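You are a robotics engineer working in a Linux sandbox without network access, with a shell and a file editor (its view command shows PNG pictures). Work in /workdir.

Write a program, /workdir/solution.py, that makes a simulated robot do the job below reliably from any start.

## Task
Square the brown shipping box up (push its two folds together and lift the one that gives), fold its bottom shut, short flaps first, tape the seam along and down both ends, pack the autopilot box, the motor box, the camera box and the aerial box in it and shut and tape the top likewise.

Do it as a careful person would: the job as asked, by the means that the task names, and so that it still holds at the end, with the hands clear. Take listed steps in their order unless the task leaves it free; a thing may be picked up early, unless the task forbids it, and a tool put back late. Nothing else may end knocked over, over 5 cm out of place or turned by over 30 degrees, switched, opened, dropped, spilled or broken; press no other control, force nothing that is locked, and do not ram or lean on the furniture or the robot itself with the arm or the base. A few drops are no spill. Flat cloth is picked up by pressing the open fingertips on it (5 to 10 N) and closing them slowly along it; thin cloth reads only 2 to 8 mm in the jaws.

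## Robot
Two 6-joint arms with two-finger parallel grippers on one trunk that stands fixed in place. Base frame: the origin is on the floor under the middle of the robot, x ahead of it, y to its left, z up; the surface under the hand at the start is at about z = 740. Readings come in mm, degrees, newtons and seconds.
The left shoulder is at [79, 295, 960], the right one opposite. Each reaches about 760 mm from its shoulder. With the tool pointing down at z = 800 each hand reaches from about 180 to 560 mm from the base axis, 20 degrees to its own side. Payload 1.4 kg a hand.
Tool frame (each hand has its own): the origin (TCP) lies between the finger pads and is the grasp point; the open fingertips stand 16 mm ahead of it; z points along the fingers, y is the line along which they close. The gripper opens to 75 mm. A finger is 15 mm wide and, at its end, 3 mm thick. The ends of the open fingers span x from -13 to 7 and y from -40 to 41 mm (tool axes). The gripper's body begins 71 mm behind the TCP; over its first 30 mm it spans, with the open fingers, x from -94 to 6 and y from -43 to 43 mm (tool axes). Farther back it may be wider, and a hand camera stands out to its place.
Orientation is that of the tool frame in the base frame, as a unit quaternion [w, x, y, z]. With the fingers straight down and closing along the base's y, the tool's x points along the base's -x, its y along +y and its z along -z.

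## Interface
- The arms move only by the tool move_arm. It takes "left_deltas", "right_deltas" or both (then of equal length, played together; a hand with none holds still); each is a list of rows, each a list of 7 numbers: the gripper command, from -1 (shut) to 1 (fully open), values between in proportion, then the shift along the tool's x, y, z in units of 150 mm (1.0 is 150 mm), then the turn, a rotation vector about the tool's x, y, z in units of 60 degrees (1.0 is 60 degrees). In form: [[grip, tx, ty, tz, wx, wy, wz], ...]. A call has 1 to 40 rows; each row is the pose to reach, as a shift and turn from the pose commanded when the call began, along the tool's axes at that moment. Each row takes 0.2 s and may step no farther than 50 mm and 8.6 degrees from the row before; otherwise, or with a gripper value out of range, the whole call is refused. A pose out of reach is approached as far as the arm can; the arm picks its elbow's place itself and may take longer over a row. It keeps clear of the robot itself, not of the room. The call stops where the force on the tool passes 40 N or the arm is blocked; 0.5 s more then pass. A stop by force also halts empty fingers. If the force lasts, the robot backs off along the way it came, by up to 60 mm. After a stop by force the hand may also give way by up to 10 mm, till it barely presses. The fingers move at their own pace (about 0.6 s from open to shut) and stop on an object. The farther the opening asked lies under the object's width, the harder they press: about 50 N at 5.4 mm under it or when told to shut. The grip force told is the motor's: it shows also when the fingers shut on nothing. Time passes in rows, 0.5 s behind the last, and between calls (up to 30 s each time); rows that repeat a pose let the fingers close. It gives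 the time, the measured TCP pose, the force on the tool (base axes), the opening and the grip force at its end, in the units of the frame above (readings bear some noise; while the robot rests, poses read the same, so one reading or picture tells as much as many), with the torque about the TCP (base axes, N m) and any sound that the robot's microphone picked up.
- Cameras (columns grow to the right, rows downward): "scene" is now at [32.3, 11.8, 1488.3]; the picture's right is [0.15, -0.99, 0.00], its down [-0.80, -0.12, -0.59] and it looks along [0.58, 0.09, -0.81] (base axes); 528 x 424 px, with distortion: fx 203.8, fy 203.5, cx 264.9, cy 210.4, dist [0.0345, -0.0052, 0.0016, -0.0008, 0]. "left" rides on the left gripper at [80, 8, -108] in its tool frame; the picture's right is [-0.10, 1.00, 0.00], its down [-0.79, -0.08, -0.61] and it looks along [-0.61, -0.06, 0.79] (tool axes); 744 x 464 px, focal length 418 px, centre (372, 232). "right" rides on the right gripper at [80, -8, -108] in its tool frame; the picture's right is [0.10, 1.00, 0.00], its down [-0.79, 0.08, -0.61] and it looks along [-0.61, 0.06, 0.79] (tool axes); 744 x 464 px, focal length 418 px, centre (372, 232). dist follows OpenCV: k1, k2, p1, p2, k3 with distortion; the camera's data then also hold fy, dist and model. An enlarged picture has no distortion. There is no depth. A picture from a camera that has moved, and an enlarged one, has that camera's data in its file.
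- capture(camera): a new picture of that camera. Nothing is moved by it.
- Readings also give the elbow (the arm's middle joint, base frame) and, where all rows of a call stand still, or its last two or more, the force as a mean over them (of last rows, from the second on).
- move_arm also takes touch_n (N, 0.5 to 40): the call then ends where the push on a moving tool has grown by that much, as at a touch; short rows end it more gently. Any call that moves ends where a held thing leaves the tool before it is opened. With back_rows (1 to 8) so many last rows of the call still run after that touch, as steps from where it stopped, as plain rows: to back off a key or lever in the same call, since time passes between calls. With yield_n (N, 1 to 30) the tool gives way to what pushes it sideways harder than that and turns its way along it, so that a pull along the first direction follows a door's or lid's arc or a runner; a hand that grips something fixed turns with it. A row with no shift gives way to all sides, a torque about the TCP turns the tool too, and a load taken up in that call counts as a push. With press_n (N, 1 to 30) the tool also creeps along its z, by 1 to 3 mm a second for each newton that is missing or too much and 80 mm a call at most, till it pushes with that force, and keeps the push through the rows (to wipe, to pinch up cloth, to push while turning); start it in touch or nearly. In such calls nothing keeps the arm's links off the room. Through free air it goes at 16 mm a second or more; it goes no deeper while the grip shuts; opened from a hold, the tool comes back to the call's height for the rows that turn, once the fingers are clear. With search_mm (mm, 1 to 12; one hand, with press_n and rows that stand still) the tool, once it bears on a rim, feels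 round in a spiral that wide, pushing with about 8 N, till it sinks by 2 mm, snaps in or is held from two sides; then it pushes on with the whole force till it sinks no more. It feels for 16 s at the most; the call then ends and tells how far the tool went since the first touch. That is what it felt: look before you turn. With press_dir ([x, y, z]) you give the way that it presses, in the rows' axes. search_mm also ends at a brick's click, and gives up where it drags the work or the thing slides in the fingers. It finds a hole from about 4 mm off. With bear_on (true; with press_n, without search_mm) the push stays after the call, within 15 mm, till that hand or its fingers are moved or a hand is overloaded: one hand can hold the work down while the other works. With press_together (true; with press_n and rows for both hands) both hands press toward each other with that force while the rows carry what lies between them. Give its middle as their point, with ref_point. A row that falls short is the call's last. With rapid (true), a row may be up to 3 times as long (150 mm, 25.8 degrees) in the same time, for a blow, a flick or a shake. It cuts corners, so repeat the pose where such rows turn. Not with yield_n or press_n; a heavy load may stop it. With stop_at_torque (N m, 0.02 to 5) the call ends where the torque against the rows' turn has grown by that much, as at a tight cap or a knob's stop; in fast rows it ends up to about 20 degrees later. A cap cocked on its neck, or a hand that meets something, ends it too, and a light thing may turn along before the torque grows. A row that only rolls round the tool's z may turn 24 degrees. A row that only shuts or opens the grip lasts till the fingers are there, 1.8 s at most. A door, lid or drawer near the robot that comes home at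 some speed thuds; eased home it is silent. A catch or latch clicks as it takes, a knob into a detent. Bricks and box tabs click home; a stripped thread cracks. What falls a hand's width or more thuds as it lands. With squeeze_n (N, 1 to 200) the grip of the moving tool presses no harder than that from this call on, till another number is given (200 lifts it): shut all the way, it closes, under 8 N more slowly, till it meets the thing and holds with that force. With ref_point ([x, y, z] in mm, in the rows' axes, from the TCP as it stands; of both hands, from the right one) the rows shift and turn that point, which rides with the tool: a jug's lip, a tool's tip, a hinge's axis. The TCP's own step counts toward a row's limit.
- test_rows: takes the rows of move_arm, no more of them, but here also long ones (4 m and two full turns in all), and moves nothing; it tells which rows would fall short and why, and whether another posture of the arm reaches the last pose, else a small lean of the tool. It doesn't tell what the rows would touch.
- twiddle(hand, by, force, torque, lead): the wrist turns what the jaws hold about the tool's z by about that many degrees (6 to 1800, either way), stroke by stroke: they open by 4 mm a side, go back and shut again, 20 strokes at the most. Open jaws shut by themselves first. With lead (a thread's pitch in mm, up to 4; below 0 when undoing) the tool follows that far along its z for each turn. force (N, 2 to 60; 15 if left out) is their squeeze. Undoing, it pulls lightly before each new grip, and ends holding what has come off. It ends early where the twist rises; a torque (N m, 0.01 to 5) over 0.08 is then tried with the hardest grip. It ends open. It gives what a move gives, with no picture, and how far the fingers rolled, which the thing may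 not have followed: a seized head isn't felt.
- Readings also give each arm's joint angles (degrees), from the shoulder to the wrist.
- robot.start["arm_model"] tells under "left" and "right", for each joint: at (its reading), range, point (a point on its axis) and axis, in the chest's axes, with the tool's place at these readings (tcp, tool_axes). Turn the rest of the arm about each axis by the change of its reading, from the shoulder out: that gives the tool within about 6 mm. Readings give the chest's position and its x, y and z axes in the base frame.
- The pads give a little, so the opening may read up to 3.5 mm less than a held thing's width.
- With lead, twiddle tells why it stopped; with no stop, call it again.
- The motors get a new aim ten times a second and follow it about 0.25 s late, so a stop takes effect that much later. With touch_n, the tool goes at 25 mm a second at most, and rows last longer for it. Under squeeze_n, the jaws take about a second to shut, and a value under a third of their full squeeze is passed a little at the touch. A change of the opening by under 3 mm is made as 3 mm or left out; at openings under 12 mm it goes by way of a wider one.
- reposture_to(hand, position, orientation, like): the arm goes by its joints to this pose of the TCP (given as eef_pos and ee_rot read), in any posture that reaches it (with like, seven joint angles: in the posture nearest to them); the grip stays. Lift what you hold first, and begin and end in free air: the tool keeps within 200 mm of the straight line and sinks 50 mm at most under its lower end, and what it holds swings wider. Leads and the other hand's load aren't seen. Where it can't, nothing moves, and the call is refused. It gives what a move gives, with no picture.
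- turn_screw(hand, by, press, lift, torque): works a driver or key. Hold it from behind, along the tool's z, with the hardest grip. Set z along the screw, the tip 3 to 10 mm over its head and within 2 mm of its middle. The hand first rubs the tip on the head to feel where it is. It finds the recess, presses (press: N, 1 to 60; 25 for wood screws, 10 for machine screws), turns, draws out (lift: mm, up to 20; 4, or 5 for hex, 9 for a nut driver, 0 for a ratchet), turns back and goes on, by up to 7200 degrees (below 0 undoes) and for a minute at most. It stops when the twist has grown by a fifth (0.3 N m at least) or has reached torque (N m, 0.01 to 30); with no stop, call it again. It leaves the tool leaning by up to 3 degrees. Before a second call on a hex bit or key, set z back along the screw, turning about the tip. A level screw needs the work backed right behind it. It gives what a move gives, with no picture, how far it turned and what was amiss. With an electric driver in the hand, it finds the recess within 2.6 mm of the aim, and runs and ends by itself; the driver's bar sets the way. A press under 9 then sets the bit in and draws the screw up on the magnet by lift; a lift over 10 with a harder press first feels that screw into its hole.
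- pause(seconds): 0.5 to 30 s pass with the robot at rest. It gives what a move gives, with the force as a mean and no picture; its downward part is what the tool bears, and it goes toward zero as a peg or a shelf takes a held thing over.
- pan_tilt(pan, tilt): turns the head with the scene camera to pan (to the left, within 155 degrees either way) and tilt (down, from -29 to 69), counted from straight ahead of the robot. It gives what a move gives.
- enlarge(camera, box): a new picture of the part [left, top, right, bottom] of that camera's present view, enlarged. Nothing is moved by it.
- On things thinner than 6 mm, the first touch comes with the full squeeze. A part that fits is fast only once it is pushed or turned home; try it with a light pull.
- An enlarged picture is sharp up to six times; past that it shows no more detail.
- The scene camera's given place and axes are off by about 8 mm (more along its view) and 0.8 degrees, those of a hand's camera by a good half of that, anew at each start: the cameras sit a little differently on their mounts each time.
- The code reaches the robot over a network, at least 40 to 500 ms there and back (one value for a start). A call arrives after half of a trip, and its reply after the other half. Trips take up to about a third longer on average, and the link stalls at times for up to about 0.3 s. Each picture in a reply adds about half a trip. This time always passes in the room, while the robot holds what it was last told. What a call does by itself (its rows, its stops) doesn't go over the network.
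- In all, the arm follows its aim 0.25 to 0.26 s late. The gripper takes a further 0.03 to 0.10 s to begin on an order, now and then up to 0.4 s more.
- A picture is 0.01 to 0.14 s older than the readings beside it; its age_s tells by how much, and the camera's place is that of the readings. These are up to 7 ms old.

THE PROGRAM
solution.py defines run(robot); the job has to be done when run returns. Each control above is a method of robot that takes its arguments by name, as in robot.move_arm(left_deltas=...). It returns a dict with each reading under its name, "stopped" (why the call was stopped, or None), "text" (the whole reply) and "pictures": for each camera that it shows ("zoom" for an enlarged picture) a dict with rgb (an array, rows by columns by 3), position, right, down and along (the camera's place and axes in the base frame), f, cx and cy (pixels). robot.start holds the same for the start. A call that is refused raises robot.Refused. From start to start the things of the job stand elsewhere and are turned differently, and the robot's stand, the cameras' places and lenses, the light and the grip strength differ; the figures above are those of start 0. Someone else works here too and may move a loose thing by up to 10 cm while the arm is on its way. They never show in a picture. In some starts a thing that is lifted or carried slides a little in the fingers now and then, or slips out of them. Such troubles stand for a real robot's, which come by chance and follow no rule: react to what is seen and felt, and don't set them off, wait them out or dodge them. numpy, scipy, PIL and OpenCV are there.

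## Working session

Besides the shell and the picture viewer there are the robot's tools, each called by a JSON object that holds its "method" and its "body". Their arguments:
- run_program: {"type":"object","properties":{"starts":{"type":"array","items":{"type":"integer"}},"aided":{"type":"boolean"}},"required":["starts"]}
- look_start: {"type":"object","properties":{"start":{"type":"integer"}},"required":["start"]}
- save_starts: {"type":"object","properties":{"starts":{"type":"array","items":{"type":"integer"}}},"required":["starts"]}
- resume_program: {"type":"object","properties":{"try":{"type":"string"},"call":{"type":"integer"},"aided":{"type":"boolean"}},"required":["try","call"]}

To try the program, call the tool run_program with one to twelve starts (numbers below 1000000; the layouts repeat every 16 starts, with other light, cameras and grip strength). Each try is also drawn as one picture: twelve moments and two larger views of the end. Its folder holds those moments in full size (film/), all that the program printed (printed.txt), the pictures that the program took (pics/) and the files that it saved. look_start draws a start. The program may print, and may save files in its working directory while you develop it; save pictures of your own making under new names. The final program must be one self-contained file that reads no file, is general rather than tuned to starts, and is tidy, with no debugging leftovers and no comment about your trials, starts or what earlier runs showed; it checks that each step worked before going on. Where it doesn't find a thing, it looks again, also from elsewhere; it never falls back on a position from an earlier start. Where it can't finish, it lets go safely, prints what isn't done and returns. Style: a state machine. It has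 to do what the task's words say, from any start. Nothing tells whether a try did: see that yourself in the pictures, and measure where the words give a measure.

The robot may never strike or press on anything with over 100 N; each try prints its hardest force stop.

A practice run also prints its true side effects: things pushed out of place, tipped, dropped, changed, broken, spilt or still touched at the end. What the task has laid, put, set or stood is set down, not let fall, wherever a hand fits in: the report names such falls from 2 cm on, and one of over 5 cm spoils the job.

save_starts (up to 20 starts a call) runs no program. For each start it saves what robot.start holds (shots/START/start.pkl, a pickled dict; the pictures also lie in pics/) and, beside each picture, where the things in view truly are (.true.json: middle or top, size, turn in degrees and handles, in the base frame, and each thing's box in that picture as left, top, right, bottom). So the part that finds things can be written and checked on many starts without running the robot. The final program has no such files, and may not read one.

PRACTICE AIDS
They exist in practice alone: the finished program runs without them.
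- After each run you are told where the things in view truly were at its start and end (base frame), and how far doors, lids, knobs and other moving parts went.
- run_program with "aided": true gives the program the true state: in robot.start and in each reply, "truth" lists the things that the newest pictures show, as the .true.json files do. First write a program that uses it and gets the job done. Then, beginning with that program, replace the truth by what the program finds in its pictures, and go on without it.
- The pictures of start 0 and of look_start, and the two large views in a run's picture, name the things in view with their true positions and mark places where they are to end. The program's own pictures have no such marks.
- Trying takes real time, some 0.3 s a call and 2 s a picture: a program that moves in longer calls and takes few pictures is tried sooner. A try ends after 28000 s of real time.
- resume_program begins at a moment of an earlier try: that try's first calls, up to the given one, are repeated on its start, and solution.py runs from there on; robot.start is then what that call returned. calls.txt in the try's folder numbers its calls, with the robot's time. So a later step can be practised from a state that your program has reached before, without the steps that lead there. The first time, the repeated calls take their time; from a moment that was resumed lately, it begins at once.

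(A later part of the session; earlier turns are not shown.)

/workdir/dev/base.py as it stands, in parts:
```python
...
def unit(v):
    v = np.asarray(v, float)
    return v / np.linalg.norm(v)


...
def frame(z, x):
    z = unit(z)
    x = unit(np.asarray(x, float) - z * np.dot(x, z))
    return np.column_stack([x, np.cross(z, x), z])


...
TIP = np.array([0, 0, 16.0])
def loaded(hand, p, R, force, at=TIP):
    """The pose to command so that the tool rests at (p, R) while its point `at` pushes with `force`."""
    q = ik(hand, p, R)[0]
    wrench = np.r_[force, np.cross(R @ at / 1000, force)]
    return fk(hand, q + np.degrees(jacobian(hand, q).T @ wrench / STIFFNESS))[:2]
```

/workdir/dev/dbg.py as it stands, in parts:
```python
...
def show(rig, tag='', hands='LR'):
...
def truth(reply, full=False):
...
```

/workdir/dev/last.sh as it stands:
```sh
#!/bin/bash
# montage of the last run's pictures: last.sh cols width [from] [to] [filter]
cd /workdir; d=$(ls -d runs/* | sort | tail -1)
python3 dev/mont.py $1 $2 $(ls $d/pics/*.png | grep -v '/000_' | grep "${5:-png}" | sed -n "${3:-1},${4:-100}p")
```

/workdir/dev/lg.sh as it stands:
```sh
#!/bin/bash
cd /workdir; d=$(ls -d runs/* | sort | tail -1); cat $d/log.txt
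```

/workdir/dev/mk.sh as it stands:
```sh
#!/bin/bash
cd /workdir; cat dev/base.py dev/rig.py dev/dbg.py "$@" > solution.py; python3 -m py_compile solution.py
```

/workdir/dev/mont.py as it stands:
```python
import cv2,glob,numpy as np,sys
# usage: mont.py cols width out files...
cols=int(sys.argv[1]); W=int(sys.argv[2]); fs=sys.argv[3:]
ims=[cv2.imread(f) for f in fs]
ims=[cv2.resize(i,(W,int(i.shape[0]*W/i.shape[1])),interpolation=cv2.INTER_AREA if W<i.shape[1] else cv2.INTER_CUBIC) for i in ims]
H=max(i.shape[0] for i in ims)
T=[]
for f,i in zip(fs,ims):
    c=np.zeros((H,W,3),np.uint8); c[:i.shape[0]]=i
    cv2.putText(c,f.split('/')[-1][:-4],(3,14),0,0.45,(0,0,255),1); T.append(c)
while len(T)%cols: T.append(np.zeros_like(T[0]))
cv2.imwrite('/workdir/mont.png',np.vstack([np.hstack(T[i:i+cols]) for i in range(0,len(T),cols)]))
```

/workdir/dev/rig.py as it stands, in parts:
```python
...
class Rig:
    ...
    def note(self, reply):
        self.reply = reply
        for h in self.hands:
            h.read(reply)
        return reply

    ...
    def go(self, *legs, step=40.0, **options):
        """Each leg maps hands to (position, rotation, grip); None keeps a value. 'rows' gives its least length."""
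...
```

View /workdir/mont.png

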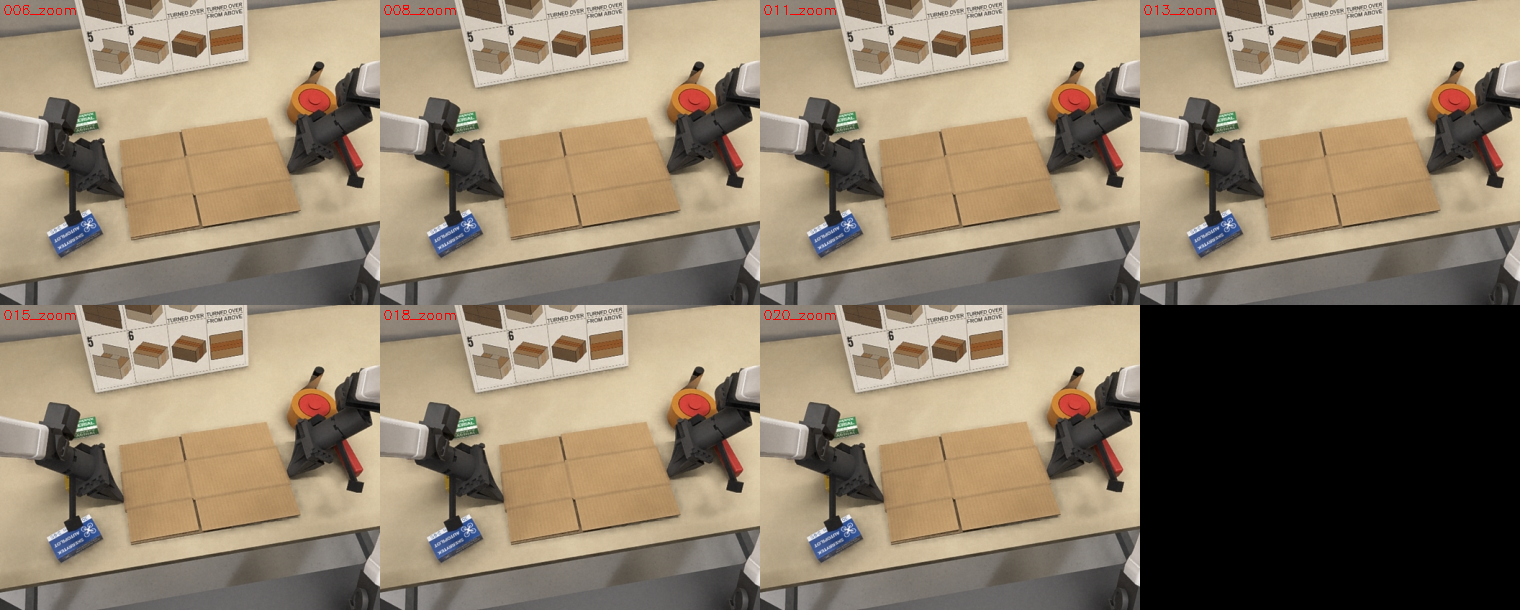

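```bash
cd /workdir; cat > dev/e1.py <<'EOF'

def run(robot):
    rig = Rig(robot); L, R = rig.hands
    robot.pan_tilt(pan=-10, tilt=60)
    def pic():
        return truth(robot.enlarge(camera='scene', box=[170, 120, 370, 280]))
    RL = frame([0.0,-0.6,-0.8],[-1,0,0]); RR = frame([0.0,0.6,-0.8],[-1,0,0])
    A = np.array([420,46,740.]); C = np.array([420,-324,740.])
    def l(p, F=(0,0,0)): return loaded('left', np.array(p)-RL@TIP, RL, np.array(F,float)) + (-1,)
    def r(p, F=(0,0,0)): return loaded('right', np.array(p)-RR@TIP, RR, np.array(F,float)) + (-1,)
    rig.go({L: l(A+[0,12,120]), R: r(C+[0,-12,120])}, {L: l(A+[0,12,15]), R: r(C+[0,-12,15])})
    rig.go({L: l(A+[0,12,-3]), R: r(C+[0,-12,-3])}, step=5); show(rig)
    for f, h in ((3,0), (12,0), (18,0), (18,12), (18,24), (22,24), (26,24), (30,24), (34,24)):
        s = rig.go({L: l(A+[0,0,0],[0,-f,-f*h/370]), R: r(C+[0,0,h],[0,f,f*h/370])}, step=5); show(rig, str((f,h)))
        T = pic()
        if s or T['B left wall']['now'] > 8: break
    rig.note(robot.pause(seconds=1)); show(rig); pic()
EOF
dev/mk.sh dev/e1.py
```

```text
(no output)
```

{"method": "run_program", "body": {"starts": [3], "aided": true}}

```text
start 3: the program ran to its end; ended at 26 s after 23 calls; force stops 0; side effects: spares carton is still touched; spares carton left is still touched; spares carton right is still touched; picture: runs/009_start3/film.png
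truly, at the start (base frame, mm): brown shipping box middle [433.0, -64.0, 742.0], turned -90.0 degrees; autopilot box middle [334.0, 151.0, 755.0], turned 113.0 degrees; brown shipping box inside top [389.0, -64.0, 818.0], turned -90.0 degrees; motor box middle [576.0, 230.0, 760.0], turned 79.0 degrees; camera box middle [478.0, 144.0, 757.0], turned 5.0 degrees; aerial box middle [615.0, 132.0, 755.0], turned -86.0 degrees; brown shipping box front bottom flap middle [344.0, -64.0, 742.0], turned to 0.0 degrees (shut 90.0, open 0.0); brown shipping box left bottom flap middle [348.0, -29.0, 748.0], turned to 0.0 degrees (shut 90.0, open 0.0); brown shipping box back bottom flap middle [344.0, -214.0, 751.0], turned to 0.0 degrees (shut 90.0, open 0.0); brown shipping box left wall middle [433.0, -29.0, 748.0], turned to 2.0 degrees (shut 90.0, open 0.0); brown shipping box back wall middle [433.0, -214.0, 751.0], turned to 178.0 degrees (shut 90.0, open 0.0); brown shipping box left top flap middle [518.0, -29.0, 748.0], turned to 0.0 degrees (shut 90.0, open 0.0); brown shipping box front top flap middle [522.0, -64.0, 742.0], turned to 0.0 degrees (shut 90.0, open 0.0); brown shipping box back top flap middle [522.0, -214.0, 751.0], turned to 0.0 degrees (shut 90.0, open 0.0)
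truly, at the end (base frame, mm): brown shipping box middle [433.0, -63.0, 752.0], turned -90.0 degrees; autopilot box middle [334.0, 151.0, 755.0], turned 113.0 degrees; brown shipping box inside top [388.0, -56.0, 828.0], turned -90.0 degrees; motor box middle [576.0, 230.0, 760.0], turned 79.0 degrees; camera box middle [478.0, 144.0, 757.0], turned 5.0 degrees; aerial box middle [615.0, 132.0, 755.0], turned -86.0 degrees; brown shipping box left wall middle [433.0, -28.0, 755.0], turned to 2.0 degrees (shut 90.0, open 0.0); brown shipping box right wall middle [433.0, -247.0, 772.0], turned to 2.0 degrees (shut 90.0, open 0.0); brown shipping box right bottom flap middle [348.0, -247.0, 772.0], turned to -0.0 degrees (shut 90.0, open 0.0); brown shipping box left bottom flap middle [348.0, -28.0, 755.0], turned to 0.0 degrees (shut 90.0, open 0.0); brown shipping box back wall middle [433.0, -212.0, 775.0], turned to 178.0 degrees (shut 90.0, open 0.0); brown shipping box left top flap middle [518.0, -28.0, 755.0], turned to -0.0 degrees (shut 90.0, open 0.0); brown shipping box back bottom flap middle [344.0, -211.0, 775.0], turned to 0.0 degrees (shut 90.0, open 0.0); brown shipping box front bottom flap middle [344.0, -63.0, 752.0], turned to 0.0 degrees (shut 90.0, open 0.0); brown shipping box front top flap middle [522.0, -63.0, 752.0], turned to 0.4 degrees (shut 90.0, open 0.0); brown shipping box back top flap middle [522.0, -212.0, 775.0], turned to 0.0 degrees (shut 90.0, open 0.0)
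truly, parts that move: brown shipping box front bottom flap turns from 90 (shut) to 0 (open) degrees: 0 at the start, 0 to 0 on the way, 0 at the end; brown shipping box left bottom flap turns from 90 (shut) to 0 (open) degrees: 0 at the start, 0 to 0 on the way, 0 at the end; brown shipping box back bottom flap turns from 90 (shut) to 0 (open) degrees: 0 at the start, 0 to 0 on the way, 0 at the end; brown shipping box left wall turns from 90 (shut) to 0 (open) degrees: 2 at the start, 2 to 2 on the way, 2 at the end; brown shipping box back wall turns from 90 (shut) to 0 (open) degrees: 178 at the start, 178 to 178 on the way, 178 at the end; brown shipping box left top flap turns from 90 (shut) to 0 (open) degrees: 0 at the start, 0 to 0 on the way, -0 at the end; brown shipping box front top flap turns from 90 (shut) to 0 (open) degrees: 0 at the start, 0 to 0.5 on the way, 0.4 at the end; brown shipping box back top flap turns from 90 (shut) to 0 (open) degrees: 0 at the start, 0 to 0 on the way, 0 at the end
```

```bash
cd /workdir; dev/lg.sh; dev/last.sh 4 380 3
```

```text
 t=5.5 | L [424 69 754] e[4 1 4] dq[-0 -0 -1 1 0 -0] F[-1 1 3] w0 | R [ 422 -348 758] e[ 2 -3 8] dq[-0 -1 -0 1 1 -0] F[0 0 2] w0
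(3, 0) t=7.5 | L [422 52 758] e[ 1 8 -2] dq[-1 -0 0 1 1 -1] F[-1 4 0] w0 | R [ 419 -328 755] e[ 1 -8 -2] dq[-1 0 -0 -0 1 -1] F[-3 -1 -0] w0
   B[434.0, -64.0, 742.0] y-90.0 t0; back wall=178.0 left wall=2.0 
(12, 0) t=10.3 | L [422 50 758] e[ 3 39 -23] dq[-3 0 1 4 7 -2] F[-2 12 1] w0 | R [ 419 -326 756] e[ 10 -42 -17] dq[-3 -0 -1 -4 8 -2] F[ -0 -10 -0] w0
   B[434.0, -64.0, 742.0] y-90.0 t0; back wall=178.0 left wall=2.0 
(18, 0) t=12.6 | L [422 48 759] e[ 6 58 -37] dq[-4 1 2 7 11 -4] F[-2 16 0] w0 | R [ 420 -325 756] e[ 15 -63 -28] dq[-4 -1 -1 -6 13 -3] F[ 1 -16  0] w0
   B[434.0, -64.0, 742.0] y-90.0 t0; back wall=178.0 left wall=2.0 
(18, 12) t=14.3 | L [420 49 759] e[ 5 58 -36] dq[-4 0 1 7 11 -4] F[-3 17 0] w0 | R [ 418 -325 763] e[ 12 -63 -36] dq[-4 0 -1 -7 13 -4] F[ 1 -16 -1] w0
   B[432.0, -63.0, 744.0] y-90.0 t1; back wall=178.0 left wall=2.0 
(18, 24) t=16.0 | L [420 49 758] e[ 6 56 -34] dq[-4 0 1 7 10 -3] F[ 1 17 0] w0 | R [ 418 -324 778] e[ 12 -63 -35] dq[-4 -0 -1 -7 14 -4] F[ 0 -16 -1] w0
   B[433.0, -64.0, 748.0] y-90.0 t3; back wall=178.0 left wall=2.0 
(22, 24) t=17.9 | L [420 47 758] e[ 9 68 -43] dq[-5 0 2 8 13 -4] F[ 1 20 2] w0 | R [ 418 -322 783] e[ 15 -75 -40] dq[-5 -1 -1 -8 17 -4] F[ -0 -21  0] w0
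   B[433.0, -64.0, 750.0] y-90.0 t4; back wall=178.0 left wall=2.0 
(26, 24) t=19.8 | L [420 46 759] e[ 13 79 -52] dq[-6 1 2 10 15 -5] F[-2 23 2] w0 | R [ 419 -321 787] e[ 18 -87 -46] dq[-6 -1 -3 -9 20 -5] F[ 1 -23  1] w0
   B[433.0, -64.0, 751.0] y-90.0 t5; back wall=178.0 left wall=2.0 
(30, 24) t=21.7 | L [420 46 759] e[ 18 90 -62] dq[-7 1 3 11 18 -6] F[-0 28 2] w0 | R [ 420 -320 789] e[ 20 -98 -54] dq[ -7 -1 -3 -10 23 -6] F[ 0 -28  1] w0
   B[433.0, -63.0, 751.0] y-90.0 t5; back wall=178.0 left wall=2.0 
(34, 24) t=23.6 | L [421 45 760] e[ 24 100 -72] dq[-8 1 3 13 20 -6] F[-2 31 2] w0 | R [ 419 -318 791] e[ 21 -108 -63] dq[ -8 -2 -3 -12 26 -7] F[ 0 -31  2] w0
   B[433.0, -63.0, 752.0] y-90.0 t5; back wall=178.0 left wall=2.0 
 t=25.7 | L [421 45 760] e[ 24 100 -72] dq[-8 1 3 13 20 -6] F[-1 30 2] w0 | R [ 419 -319 791] e[ 21 -109 -63] dq[ -8 -2 -3 -12 26 -7] F[ 1 -32  3] w0
   B[433.0, -63.0, 752.0] y-90.0 t5; back wall=178.0 left wall=2.0 
```

View /workdir/mont.png

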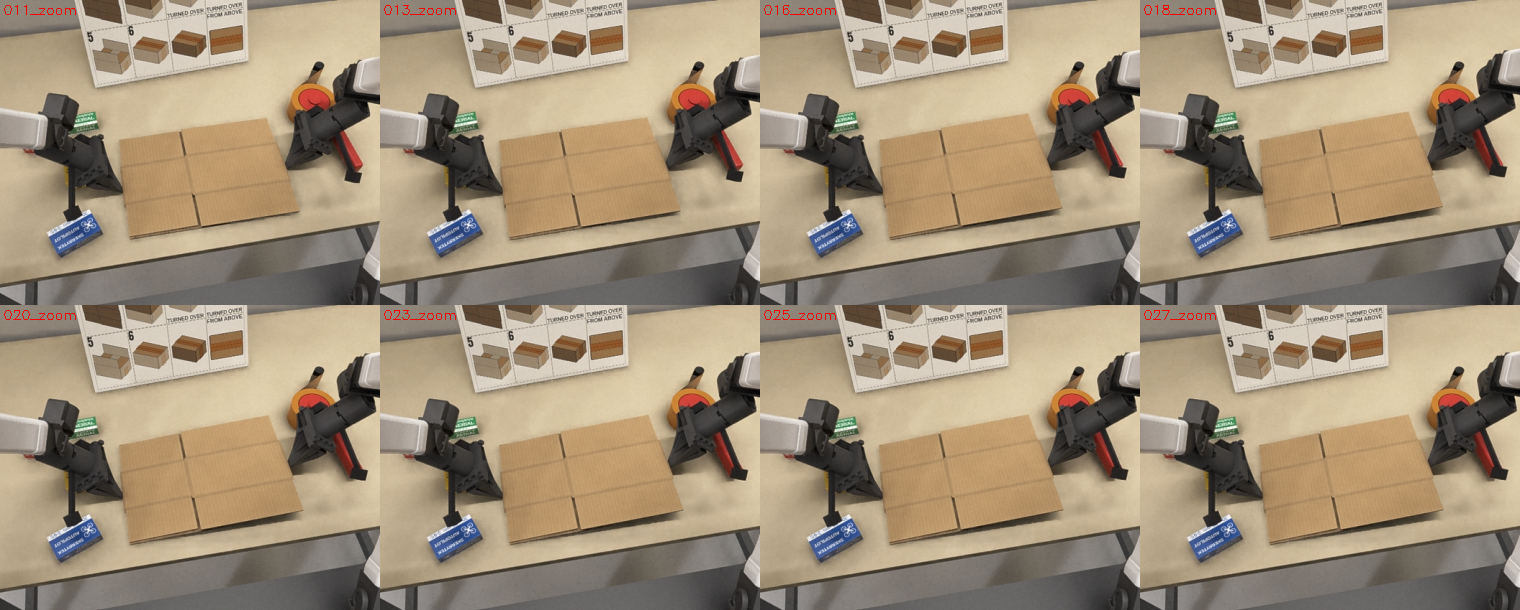

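```bash
cd /workdir; cat > dev/e1.py <<'EOF'

def run(robot):
    rig = Rig(robot); L, R = rig.hands
    robot.pan_tilt(pan=-10, tilt=60)
    def pic():
        return truth(robot.enlarge(camera='scene', box=[170, 120, 370, 280]))
    RL = frame([0.0,-0.6,-0.8],[-1,0,0]); RR = frame([0.0,-0.05,-1],[-1,0,0])
    A = np.array([425,46,740.]); C = np.array([425,-324,740.])
    def l(p, F=(0,0,0)): return loaded('left', np.array(p)-RL@TIP, RL, np.array(F,float)) + (-1,)
    def r(p, F=(0,0,0)): return loaded('right', np.array(p)-RR@TIP, RR, np.array(F,float)) + (-1,)
    rig.go({L: l(A+[0,12,120]), R: r(C+[0,-15,120])}, {L: l(A+[0,12,15]), R: r(C+[0,-15,15])})
    rig.go({L: l(A+[0,12,-3]), R: r(C+[0,-15,-1])}, step=5); show(rig)
    for f, h in ((3,0), (8,0), (8,8), (8,16), (12,16), (16,16), (20,16), (25,16)):
        s = rig.go({L: l(A+[0,0,-2],[0,-f,-f*h/370]), R: r(C+[0,-3,h+2],[0,f,f*h/370])}, step=5); show(rig, str((f,h)))
        T = pic()
        if s or T['B left wall']['now'] > 8: break
    rig.note(robot.pause(seconds=1)); show(rig); pic()
EOF
dev/mk.sh dev/e1.py
```

```text
(no output)
```

{"method": "run_program", "body": {"starts": [3], "aided": true}}

```text
start 3: the program ran to its end; ended at 23 s after 21 calls; force stops 0; side effects: spares carton is still touched; spares carton left is still touched; spares carton back is still touched; picture: runs/010_start3/film.png
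truly, at the start (base frame, mm): brown shipping box middle [433.0, -64.0, 742.0], turned -90.0 degrees; autopilot box middle [334.0, 151.0, 755.0], turned 113.0 degrees; brown shipping box inside top [389.0, -64.0, 818.0], turned -90.0 degrees; motor box middle [576.0, 230.0, 760.0], turned 79.0 degrees; camera box middle [478.0, 144.0, 757.0], turned 5.0 degrees; aerial box middle [615.0, 132.0, 755.0], turned -86.0 degrees; brown shipping box front bottom flap middle [344.0, -64.0, 742.0], turned to 0.0 degrees (shut 90.0, open 0.0); brown shipping box left bottom flap middle [348.0, -29.0, 748.0], turned to 0.0 degrees (shut 90.0, open 0.0); brown shipping box back bottom flap middle [344.0, -214.0, 751.0], turned to 0.0 degrees (shut 90.0, open 0.0); brown shipping box left wall middle [433.0, -29.0, 748.0], turned to 2.0 degrees (shut 90.0, open 0.0); brown shipping box back wall middle [433.0, -214.0, 751.0], turned to 178.0 degrees (shut 90.0, open 0.0); brown shipping box left top flap middle [518.0, -29.0, 748.0], turned to 0.0 degrees (shut 90.0, open 0.0); brown shipping box front top flap middle [522.0, -64.0, 742.0], turned to 0.0 degrees (shut 90.0, open 0.0); brown shipping box back top flap middle [522.0, -214.0, 751.0], turned to 0.0 degrees (shut 90.0, open 0.0)
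truly, at the end (base frame, mm): brown shipping box middle [434.0, -63.0, 742.0], turned -90.0 degrees; autopilot box middle [334.0, 151.0, 755.0], turned 113.0 degrees; brown shipping box inside top [389.0, -63.0, 818.0], turned -90.0 degrees; motor box middle [576.0, 230.0, 760.0], turned 79.0 degrees; camera box middle [478.0, 144.0, 757.0], turned 5.0 degrees; aerial box middle [615.0, 132.0, 755.0], turned -86.0 degrees; brown shipping box right wall middle [433.0, -248.0, 752.0], turned to 7.6 degrees (shut 90.0, open 0.0); brown shipping box left wall middle [434.0, -27.0, 756.0], turned to 7.6 degrees (shut 90.0, open 0.0); brown shipping box right bottom flap middle [348.0, -247.0, 752.0], turned to -0.0 degrees (shut 90.0, open 0.0); brown shipping box back wall middle [433.0, -212.0, 765.0], turned to 172.4 degrees (shut 90.0, open 0.0); brown shipping box left bottom flap middle [349.0, -27.0, 756.0], turned to 0.0 degrees (shut 90.0, open 0.0); brown shipping box left top flap middle [519.0, -27.0, 756.0], turned to 0.0 degrees (shut 90.0, open 0.0); brown shipping box back bottom flap middle [344.0, -211.0, 765.0], turned to 0.0 degrees (shut 90.0, open 0.0); brown shipping box front bottom flap middle [345.0, -62.0, 742.0], turned to 0.0 degrees (shut 90.0, open 0.0); brown shipping box back top flap middle [522.0, -212.0, 765.0], turned to 0.0 degrees (shut 90.0, open 0.0); brown shipping box front top flap middle [523.0, -63.0, 742.0], turned to 0.0 degrees (shut 90.0, open 0.0)
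truly, parts that move: brown shipping box front bottom flap turns from 90 (shut) to 0 (open) degrees: 0 at the start, 0 to 0 on the way, 0 at the end; brown shipping box left bottom flap turns from 90 (shut) to 0 (open) degrees: 0 at the start, 0 to 0 on the way, 0 at the end; brown shipping box back bottom flap turns from 90 (shut) to 0 (open) degrees: 0 at the start, 0 to 0 on the way, 0 at the end; brown shipping box left wall turns from 90 (shut) to 0 (open) degrees: 2 at the start, 2 to 7.6 on the way, 7.6 at the end; brown shipping box back wall turns from 90 (shut) to 0 (open) degrees: 178 at the start, 172.4 to 178 on the way, 172.4 at the end; brown shipping box left top flap turns from 90 (shut) to 0 (open) degrees: 0 at the start, 0 to 0 on the way, 0 at the end; brown shipping box front top flap turns from 90 (shut) to 0 (open) degrees: 0 at the start, 0 to 0 on the way, 0 at the end; brown shipping box back top flap turns from 90 (shut) to 0 (open) degrees: 0 at the start, 0 to 0 on the way, 0 at the end
```

```bash
cd /workdir; dev/lg.sh; dev/last.sh 4 380 3
```

```text
 t=5.6 | L [429 69 754] e[4 1 5] dq[-0 -0 -1 1 1 -0] F[-1 1 2] w0 | R [ 426 -338 760] e[ 1 -0 5] dq[-0 -1 0 0 -0 0] F[0 1 0] w0
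(3, 0) t=7.6 | L [426 54 756] e[ 0 10 -1] dq[-1 -1 1 1 1 -1] F[-1 4 2] w0 | R [ 426 -324 759] e[ 1 -12  1] dq[-1 -0 0 -0 2 -1] F[ 1 -3 0] w0
   B[434.0, -63.0, 742.0] y-90.0 t0; back wall=178.0 left wall=2.0 
(8, 0) t=9.7 | L [426 52 757] e[ 1 27 -12] dq[-2 -0 1 3 5 -1] F[-1 9 2] w0 | R [ 426 -322 759] e[ 3 -35  1] dq[-2 -0 -0 -1 7 -2] F[ 0 -7 0] w0
   B[434.0, -63.0, 742.0] y-90.0 t0; back wall=178.0 left wall=2.0 
(8, 8) t=11.1 | L [426 52 757] e[ 1 27 -12] dq[-2 -0 1 3 4 -1] F[0 8 1] w0 | R [ 424 -322 760] e[ 1 -35 -7] dq[-2 1 0 -1 7 -2] F[ 1 -8 -1] w0
   B[434.0, -63.0, 742.0] y-90.0 t0; back wall=178.0 left wall=2.0 
(8, 16) t=12.7 | L [426 52 757] e[ 2 26 -11] dq[-2 -0 1 3 4 -1] F[-0 8 2] w0 | R [ 422 -322 768] e[ -1 -35 -6] dq[-2 1 0 -1 7 -2] F[-0 -7 -1] w0
   B[433.0, -63.0, 744.0] y-91.0 t1; back wall=178.0 left wall=2.0 
(12, 16) t=14.6 | L [426 51 757] e[ 3 40 -20] dq[-3 -0 1 5 7 -2] F[-2 12 1] w0 | R [ 423 -321 770] e[ 2 -53 -6] dq[-3 1 -0 -1 11 -3] F[ -1 -12 -2] w0
   B[433.0, -63.0, 745.0] y-91.0 t2; back wall=178.0 left wall=2.0 
(16, 16) t=16.5 | L [426 50 758] e[ 5 52 -29] dq[-4 0 1 6 9 -3] F[ 1 15 1] w0 | R [ 424 -320 772] e[ 5 -71 -8] dq[-4 1 -0 -1 15 -4] F[ 1 -15 -1] w0
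   B[433.0, -63.0, 745.0] y-90.0 t2; back wall=178.0 left wall=2.0 
(20, 16) t=18.4 | L [426 49 758] e[ 8 64 -38] dq[-5 0 1 8 12 -4] F[-4 19 2] w0 | R [ 425 -319 773] e[ 9 -89 -11] dq[-5 0 -0 -1 19 -5] F[ 4 -18 -1] w0
   B[434.0, -63.0, 742.0] y-90.0 t0; back wall=172.9 left wall=7.1 
(25, 16) t=20.5 | L [426 48 759] e[ 13 79 -50] dq[-6 1 2 10 15 -5] F[-3 23 1] w0 | R [ 425 -317 774] e[ 13 -110 -16] dq[-6 0 -1 -1 24 -6] F[ 4 -23  0] w0
   B[434.0, -63.0, 742.0] y-90.0 t0; back wall=172.4 left wall=7.5 
 t=22.6 | L [426 48 759] e[ 13 79 -50] dq[-6 1 2 10 15 -5] F[-2 24 3] w0 | R [ 425 -317 774] e[ 13 -110 -16] dq[-6 0 -1 -1 24 -6] F[ 2 -23  1] w0
   B[434.0, -63.0, 742.0] y-90.0 t0; back wall=172.4 left wall=7.6 
```

```bash
cd /workdir; cat > dev/e1.py <<'EOF'

def run(robot):
    rig = Rig(robot); L, R = rig.hands
    robot.pan_tilt(pan=-10, tilt=60)
    def pic():
        return truth(robot.enlarge(camera='scene', box=[170, 100, 370, 260]))
    RL = frame([0.0,-0.65,-0.76],[-1,0,0]); RR = frame([0.0,-0.05,-1],[-1,0,0])
    A = np.array([425,46,740.]); C = np.array([425,-324,740.])
    def l(p, F=(0,0,0)): return loaded('left', np.array(p)-RL@TIP, RL, np.array(F,float)) + (-1,)
    def r(p, F=(0,0,0)): return loaded('right', np.array(p)-RR@TIP, RR, np.array(F,float)) + (-1,)
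    rig.go({L: l(A+[0,12,120]), R: r(C+[0,-15,120])}, {L: l(A+[0,12,15]), R: r(C+[0,-15,15])})
    rig.go({L: l(A+[0,12,-3]), R: r(C+[0,-15,-1])}, step=5); show(rig)
    def leg(f, th):
        t = np.radians(th)
        d = np.array([0, 150*(1-np.cos(t)), 150*np.sin(t)])
        u = unit(np.array([0,370,0])-d); 
        F = f*u
        return {L: l(A+[0,0,-2],-F+[0,0,-0.25*f]), R: r(C+[0,-3,-3]+d, F), 'step':10}
    rig.go(leg(3,2), leg(10,2), leg(10,10), leg(26,10), leg(18,12)); show(rig); pic()
    for f, th in ((12,20), (8,35), (5,55), (3,75), (3,90), (3, 105)):
        s = rig.go(leg(f,th)); show(rig, str((f,th)))
        T = pic()
    rig.go({R: (R.p+[0,-50,0],), 'step': 8}); show(rig); pic()
    rig.go({R: (R.p+[0,-100,40],), L: (L.p+[0,40,0],), 'step': 8}); show(rig); pic()
    rig.note(robot.pause(seconds=10)); show(rig); pic()
EOF
dev/mk.sh dev/e1.py
```

```text
(no output)
```

{"method": "run_program", "body": {"starts": [3], "aided": true}}

```text
start 3: the program ran to its end; ended at 40 s after 23 calls; force stops 0; side effects: spares camera is still touched; picture: runs/011_start3/film.png
truly, at the start (base frame, mm): brown shipping box middle [433.0, -64.0, 742.0], turned -90.0 degrees; autopilot box middle [334.0, 151.0, 755.0], turned 113.0 degrees; brown shipping box inside top [389.0, -64.0, 818.0], turned -90.0 degrees; motor box middle [576.0, 230.0, 760.0], turned 79.0 degrees; camera box middle [478.0, 144.0, 757.0], turned 5.0 degrees; aerial box middle [615.0, 132.0, 755.0], turned -86.0 degrees; brown shipping box front bottom flap middle [344.0, -64.0, 742.0], turned to 0.0 degrees (shut 90.0, open 0.0); brown shipping box left bottom flap middle [348.0, -29.0, 748.0], turned to 0.0 degrees (shut 90.0, open 0.0); brown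 shipping box back bottom flap middle [344.0, -214.0, 751.0], turned to 0.0 degrees (shut 90.0, open 0.0); brown shipping box left wall middle [433.0, -29.0, 748.0], turned to 2.0 degrees (shut 90.0, open 0.0); brown shipping box back wall middle [433.0, -214.0, 751.0], turned to 178.0 degrees (shut 90.0, open 0.0); brown shipping box left top flap middle [518.0, -29.0, 748.0], turned to 0.0 degrees (shut 90.0, open 0.0); brown shipping box front top flap middle [522.0, -64.0, 742.0], turned to 0.0 degrees (shut 90.0, open 0.0); brown shipping box back top flap middle [522.0, -214.0, 751.0], turned to 0.0 degrees (shut 90.0, open 0.0)
truly, at the end (base frame, mm): brown shipping box middle [431.0, -57.0, 742.0], turned -90.0 degrees; autopilot box middle [334.0, 151.0, 755.0], turned 113.0 degrees; brown shipping box inside top [387.0, -57.0, 818.0], turned -90.0 degrees; motor box middle [576.0, 230.0, 760.0], turned 79.0 degrees; camera box middle [480.0, 151.0, 757.0], turned 6.0 degrees; aerial box middle [615.0, 132.0, 755.0], turned -86.0 degrees; brown shipping box left wall middle [431.0, 4.0, 801.0], turned to 48.1 degrees (shut 90.0, open 0.0); brown shipping box left bottom flap middle [346.0, 4.0, 801.0], turned to 0.0 degrees (shut 90.0, open 0.0); brown shipping box left top flap middle [516.0, 4.0, 801.0], turned to 0.0 degrees (shut 90.0, open 0.0); brown shipping box back wall middle [431.0, -157.0, 857.0], turned to 131.9 degrees (shut 90.0, open 0.0); brown shipping box right wall middle [431.0, -219.0, 798.0], turned to 48.1 degrees (shut 90.0, open 0.0); brown shipping box back bottom flap middle [342.0, -157.0, 857.0], turned to 0.0 degrees (shut 90.0, open 0.0); brown shipping box right bottom flap middle [346.0, -219.0, 798.0], turned to -0.0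 degrees (shut 90.0, open 0.0); brown shipping box front bottom flap middle [342.0, -57.0, 742.0], turned to 0.1 degrees (shut 90.0, open 0.0); brown shipping box back top flap middle [520.0, -157.0, 857.0], turned to 0.0 degrees (shut 90.0, open 0.0); brown shipping box front top flap middle [520.0, -57.0, 742.0], turned to 0.1 degrees (shut 90.0, open 0.0)
truly, parts that move: brown shipping box front bottom flap turns from 90 (shut) to 0 (open) degrees: 0 at the start, 0 to 0.1 on the way, 0.1 at the end; brown shipping box left bottom flap turns from 90 (shut) to 0 (open) degrees: 0 at the start, 0 to 0 on the way, 0 at the end; brown shipping box back bottom flap turns from 90 (shut) to 0 (open) degrees: 0 at the start, 0 to 0 on the way, 0 at the end; brown shipping box left wall turns from 90 (shut) to 0 (open) degrees: 2 at the start, 2 to 106.7 on the way, 48.1 at the end; brown shipping box back wall turns from 90 (shut) to 0 (open) degrees: 178 at the start, 73.3 to 178 on the way, 131.9 at the end; brown shipping box left top flap turns from 90 (shut) to 0 (open) degrees: 0 at the start, 0 to 0 on the way, 0 at the end; brown shipping box front top flap turns from 90 (shut) to 0 (open) degrees: 0 at the start, 0 to 0.1 on the way, 0.1 at the end; brown shipping box back top flap turns from 90 (shut) to 0 (open) degrees: 0 at the start, 0 to 0 on the way, 0 at the end
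```

```bash
cd /workdir; dev/lg.sh; dev/last.sh 4 380 3
```

```text
 t=5.8 | L [429 70 754] e[4 1 5] dq[-0 -1 -0 1 1 -0] F[-1 0 2] w0 | R [ 426 -339 759] e[ 1 -0 4] dq[-0 -1 -0 0 -0 -0] F[-0 1 0] w0
 t=10.7 | L [428 51 757] e[ 12 51 -22] dq[-4 -0 1 6 9 -3] F[-1 16 4] w0 | R [ 422 -318 778] e[ 5 -82 -10] dq[-5 1 -0 -1 17 -5] F[ -0 -18 -1] w0
   B[432.0, -62.0, 742.0] y-91.0 t0; back wall=171.1 left wall=8.9 
(12, 20) t=12.4 | L [428 53 756] e[ 7 35 -16] dq[-3 -0 0 4 6 -2] F[-1 12 3] w0 | R [ 422 -315 796] e[ 1 -56 -7] dq[-3 1 -0 -0 11 -4] F[ -2 -12  0] w0
   B[432.0, -62.0, 742.0] y-91.0 t0; back wall=163.7 left wall=16.3 
(8, 35) t=14.3 | L [428 54 756] e[ 4 25 -12] dq[-2 -0 0 3 4 -2] F[0 7 1] w0 | R [ 424 -301 834] e[ -0 -40 -2] dq[-2 0 0 0 8 -3] F[ 0 -9 1] w0
   B[432.0, -62.0, 742.0] y-90.0 t0; back wall=148.4 left wall=31.6 
(5, 55) t=16.4 | L [428 56 754] e[ 3 17 -9] dq[-1 -0 0 2 3 -1] F[ 1 4 -0] w0 | R [ 424 -269 872] e[ -2 -30  0] dq[-2 -0 0 1 6 -2] F[-0 -5 2] w0
   B[432.0, -61.0, 742.0] y-91.0 t0; back wall=128.8 left wall=51.2 
(3, 75) t=18.5 | L [428 56 754] e[ 2 11 -5] dq[-1 0 -0 1 2 -1] F[-2 3 1] w0 | R [ 424 -220 901] e[ -2 -18  7] dq[-1 -1 -0 2 4 -1] F[-4 -3 2] w0
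   B[432.0, -62.0, 743.0] y-91.0 t1; back wall=105.4 left wall=74.6 right wall=74.6 
(3, 90) t=20.4 | L [428 56 754] e[ 2 11 -5] dq[-1 -0 0 1 2 -1] F[-2 2 -0] w0 | R [ 425 -175 905] e[ -2 -12  5] dq[-1 -1 -0 1 2 -1] F[-3 -3 -0] w0
   B[433.0, -62.0, 743.0] y-90.0 t1; back wall=86.7 left wall=93.3 right wall=93.3 
(3, 105) t=22.3 | L [428 56 754] e[ 2 10 -6] dq[-1 0 0 1 2 -1] F[-3 3 -0] w0 | R [ 424 -143 898] e[ -3 -18  4] dq[-1 -1 1 1 2 -2] F[-3 -4 0] w0
   B[432.0, -63.0, 744.0] y-91.0 t1; back wall=73.3 left wall=106.7 right wall=106.7 
 t=24.8 | L [428 56 754] e[ 2 10 -5] dq[-1 0 0 1 2 -1] F[-2 1 -1] w0 | R [ 425 -178 891] e[-2 -4 -2] dq[-0 1 -1 1 1 0] F[3 1 1] w0
   B[432.0, -63.0, 743.0] y-91.0 t1; back wall=86.2 left wall=93.8 right wall=93.8 
 t=28.8 | L [426 81 756] e[-0 -4 -4] dq[ 1 1 -0 -1 0 0] F[ 2 -1 0] w0 | R [ 426 -275 927] e[-1 -0 -7] dq[ 0 1 0 -0 1 0] F[ 1 1 -3] w0
   B[431.0, -57.0, 742.0] y-90.0 t0; back wall=131.9 left wall=48.1 
 t=39.9 | L [426 82 756] e[-0 -4 -3] dq[ 0 1 -0 -1 0 0] F[ 1 -1 -2] w0 | R [ 427 -275 928] e[-0 -0 -6] dq[ 0 1 0 -0 1 0] F[ 1 0 -1] w0
   B[431.0, -57.0, 742.0] y-90.0 t0; back wall=131.9 left wall=48.1 
```

View /workdir/mont.png

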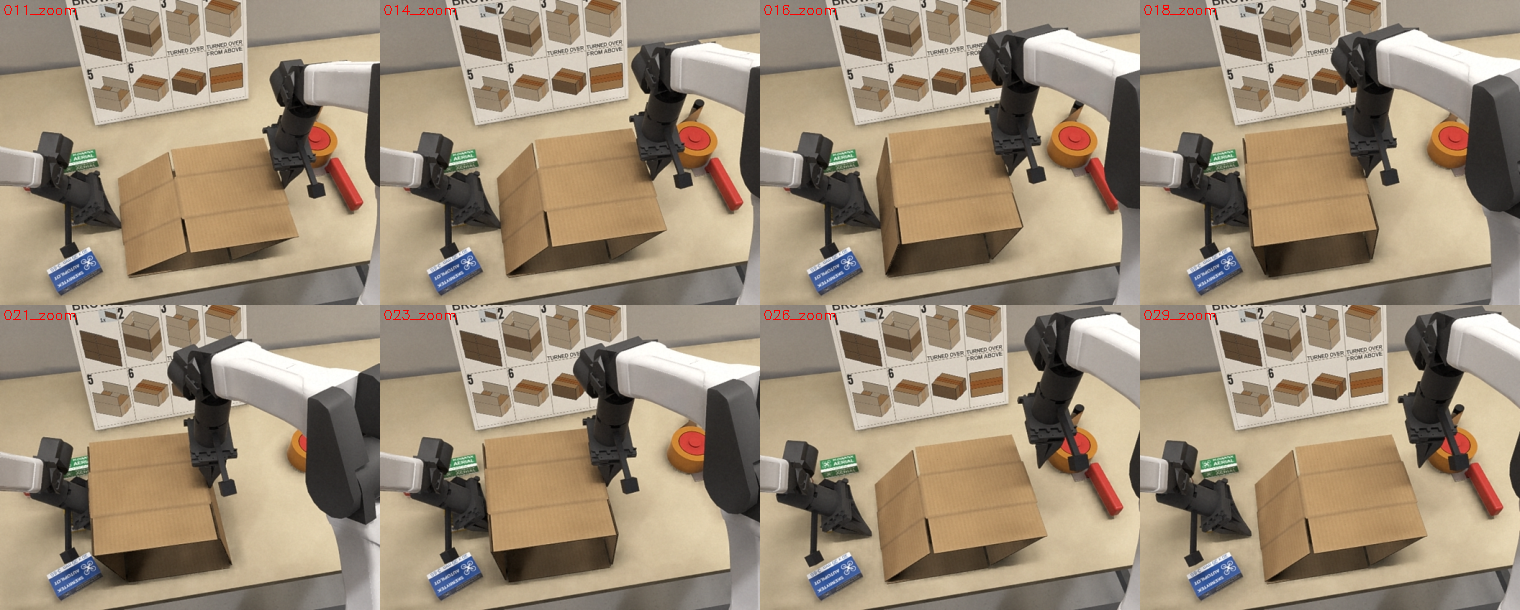

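```bash
cd /workdir; cat > dev/e1.py <<'EOF'

def run(robot):
    rig = Rig(robot); L, R = rig.hands
    robot.pan_tilt(pan=-10, tilt=60)
    def pic():
        return truth(robot.enlarge(camera='scene', box=[150, 100, 350, 260]))
    RL = frame([0.0,-0.65,-0.76],[-1,0,0]); RR = frame([0.0,-0.05,-1],[-1,0,0])
    A = np.array([425,46,740.]); C = np.array([425,-324,740.])
    def l(p, F=(0,0,0)): return loaded('left', np.array(p)-RL@TIP, RL, np.array(F,float)) + (-1,)
    def r(p, F=(0,0,0), RR=RR): return loaded('right', np.array(p)-RR@TIP, RR, np.array(F,float)) + (-1,)
    rig.go({L: l(A+[0,12,120]), R: r(C+[0,-15,120])}, {L: l(A+[0,12,15]), R: r(C+[0,-15,15])})
    rig.go({L: l(A+[0,12,-3]), R: r(C+[0,-15,-1])}, step=5); show(rig)
    def arc(th):
        t = np.radians(th)
        return np.array([0, 150*(1-np.cos(t)), 150*np.sin(t)])
    def leg(f, th):
        d = arc(th)
        F = f*unit(np.array([0,370,0])-d)
        return {L: l(A+[0,0,-2],-F+[0,0,-0.25*f]), R: r(C+[0,-3,-3]+d, F), 'step':12}
    rig.go(leg(3,2), leg(10,2), leg(10,10), leg(26,10), leg(18,12), *[leg(*x) for x in ((12,20), (8,35), (5,55), (3,75), (3,90), (3, 100))]); show(rig); pic()
    rig.go({L: (L.p+[0,10,60],)}, {L: (np.array([250,350,950.]), frame([0,0,-1],[-1,0,0]))}); show(rig); pic()
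    def over(th, f):
        t = np.radians(th)
        n = np.array([0, -np.sin(t), -np.cos(t)])
        return {R: r(C+arc(th)*1+[0,0,0]-np.array([0,-np.cos(t),np.sin(t)])*20+n*0, [0,0,-f], frame([0.1,0.3,-1],[-1,0,0])), 'step':12}
    for top in (125, 140, 155):
        rig.go(*[over(t,1) for t in range(105,top+1,5)]); show(rig,str(top),'R'); pic()
        rig.go(*[over(t,0) for t in range(top,49,-10)]); show(rig,'back','R'); pic()
        rig.go(*[over(t,0) for t in range(60,101,10)]); 
EOF
dev/mk.sh dev/e1.py
```

```text
(no output)
```

{"method": "run_program", "body": {"starts": [3], "aided": true}}

```text
start 3: the program ran to its end; ended at 49 s after 22 calls; force stops 0; side effects: none; picture: runs/012_start3/film.png
truly, at the start (base frame, mm): brown shipping box middle [433.0, -64.0, 742.0], turned -90.0 degrees; autopilot box middle [334.0, 151.0, 755.0], turned 113.0 degrees; brown shipping box inside top [389.0, -64.0, 818.0], turned -90.0 degrees; motor box middle [576.0, 230.0, 760.0], turned 79.0 degrees; camera box middle [478.0, 144.0, 757.0], turned 5.0 degrees; aerial box middle [615.0, 132.0, 755.0], turned -86.0 degrees; brown shipping box front bottom flap middle [344.0, -64.0, 742.0], turned to 0.0 degrees (shut 90.0, open 0.0); brown shipping box left bottom flap middle [348.0, -29.0, 748.0], turned to 0.0 degrees (shut 90.0, open 0.0); brown shipping box back bottom flap middle [344.0, -214.0, 751.0], turned to 0.0 degrees (shut 90.0, open 0.0); brown shipping box left wall middle [433.0, -29.0, 748.0], turned to 2.0 degrees (shut 90.0, open 0.0); brown shipping box back wall middle [433.0, -214.0, 751.0], turned to 178.0 degrees (shut 90.0, open 0.0); brown shipping box left top flap middle [518.0, -29.0, 748.0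], turned to 0.0 degrees (shut 90.0, open 0.0); brown shipping box front top flap middle [522.0, -64.0, 742.0], turned to 0.0 degrees (shut 90.0, open 0.0); brown shipping box back top flap middle [522.0, -214.0, 751.0], turned to 0.0 degrees (shut 90.0, open 0.0)
truly, at the end (base frame, mm): brown shipping box middle [391.0, 84.0, 768.0], turned -82.0 degrees; autopilot box middle [334.0, 151.0, 755.0], turned 113.0 degrees; brown shipping box inside top [350.0, 60.0, 842.0], turned -82.0 degrees; motor box middle [576.0, 230.0, 760.0], turned 79.0 degrees; camera box middle [479.0, 152.0, 757.0], turned 5.0 degrees; aerial box middle [615.0, 132.0, 755.0], turned -86.0 degrees; brown shipping box back wall middle [412.0, -63.0, 799.0], turned to 155.7 degrees (shut 90.0, open 0.0); brown shipping box back bottom flap middle [324.0, -75.0, 799.0], turned to 0.0 degrees (shut 90.0, open 0.0); brown shipping box back top flap middle [500.0, -51.0, 799.0], turned to 0.0 degrees (shut 90.0, open 0.0); brown shipping box right bottom flap middle [332.0, -107.0, 755.0], turned to -0.0 degrees (shut 90.0, open 0.0); brown shipping box front bottom flap middle [303.0, 71.0, 768.0], turned to 0.7 degrees (shut 90.0, open 0.0); brown shipping box left bottom flap middle [303.0, 105.0, 812.0], turned to 0.0 degrees (shut 90.0, open 0.0); brown shipping box left wall middle [387.0, 116.0, 812.0], turned to 24.3 degrees (shut 90.0, open 0.0); brown shipping box front top flap middle [479.0, 96.0, 768.0], turned to 0.8 degrees (shut 90.0, open 0.0); brown shipping box left top flap middle [471.0, 128.0, 812.0], turned to 0.0 degrees (shut 90.0, open 0.0); red tape gun middle [525.0, -443.0, 769.0], turned 4.0 degrees
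truly, parts that move: brown shipping box front bottom flap turns from 90 (shut) to 0 (open) degrees: 0 at the start, 0 to 0.7 on the way, 0.7 at the end; brown shipping box left bottom flap turns from 90 (shut) to 0 (open) degrees: 0 at the start, 0 to 0 on the way, 0 at the end; brown shipping box back bottom flap turns from 90 (shut) to 0 (open) degrees: 0 at the start, 0 to 0 on the way, 0 at the end; brown shipping box left wall turns from 90 (shut) to 0 (open) degrees: 2 at the start, 2 to 104.3 on the way, 24.3 at the end; brown shipping box back wall turns from 90 (shut) to 0 (open) degrees: 178 at the start, 75.7 to 178 on the way, 155.7 at the end; brown shipping box left top flap turns from 90 (shut) to 0 (open) degrees: 0 at the start, 0 to 0 on the way, 0 at the end; brown shipping box front top flap turns from 90 (shut) to 0 (open) degrees: 0 at the start, 0 to 0.8 on the way, 0.8 at the end; brown shipping box back top flap turns from 90 (shut) to 0 (open) degrees: 0 at the start, 0 to 0 on the way, 0 at the end
```

```bash
cd /workdir; dev/lg.sh; dev/last.sh 4 380 
```

```text
 t=5.5 | L [430 70 754] e[5 1 4] dq[-0 -1 -0 1 1 0] F[0 1 3] w0 | R [ 426 -338 760] e[ 1 -0 5] dq[-0 -1 0 0 -0 0] F[1 0 1] w0
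 t=14.3 | L [428 56 754] e[ 1 11 -5] dq[-1 -0 0 1 2 -1] F[ 1 1 -1] w0 | R [ 426 -148 900] e[ -1 -11  4] dq[-1 -1 0 1 2 -1] F[-3 -3 1] w0
   B[434.0, -62.0, 744.0] y-91.0 t1; back wall=75.7 left wall=104.3 right wall=104.3 
 t=17.8 | L [254 348 950] e[ 4 -2 0] dq[ 1 1 -1 0 -0 0] F[3 0 1] w0 | R [ 424 -143 900] e[-3 -5 4] dq[-0 -1 0 1 0 -1] F[-4 -2 0] w0
   B[390.0, 50.0, 764.0] y-81.0 t12; back wall=136.8 front_b=0.7 front_t=0.6 left wall=43.2 
125 t=20.2 | R [ 420 -107 860] e[-3 -2 2] dq[-0 -0 0 0 -0 -0] F[-1 -2 1] w0
   B[390.0, 50.0, 764.0] y-81.0 t12; back wall=136.8 front_b=0.7 front_t=0.6 left wall=43.2 
back t=24.4 | R [ 424 -252 867] e[1 1 5] dq[ 0 -1 -0 1 0 0] F[-2 1 1] w0
   B[390.0, 50.0, 764.0] y-81.0 t12; back wall=136.8 front_b=0.7 front_t=0.6 left wall=43.2 
140 t=29.6 | R [419 -85 840] e[-3 -5 4] dq[-0 -1 0 1 -0 -0] F[-4 -2 1] w0
   B[390.0, 67.0, 766.0] y-81.0 t13; back wall=144.9 front_b=0.7 front_t=0.8 left wall=35.1 
back t=34.5 | R [ 426 -263 859] e[ 2 -1 4] dq[ 0 -0 -1 1 1 0] F[2 0 1] w0
   B[390.0, 67.0, 766.0] y-81.0 t13; back wall=144.9 front_b=0.7 front_t=0.8 left wall=35.1 
155 t=40.6 | R [421 -65 812] e[-1 -3 4] dq[-0 -1 0 1 -0 -1] F[ 1 -1 2] w0
   B[391.0, 84.0, 768.0] y-82.0 t14; back wall=157.1 front_b=0.7 front_t=0.8 left wall=22.9 
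back t=46.0 | R [ 424 -254 867] e[ 0 -0 5] dq[ 0 -1 -0 0 0 0] F[1 0 1] w0
   B[391.0, 84.0, 768.0] y-82.0 t14; back wall=155.7 front_b=0.7 front_t=0.8 left wall=24.3 
```

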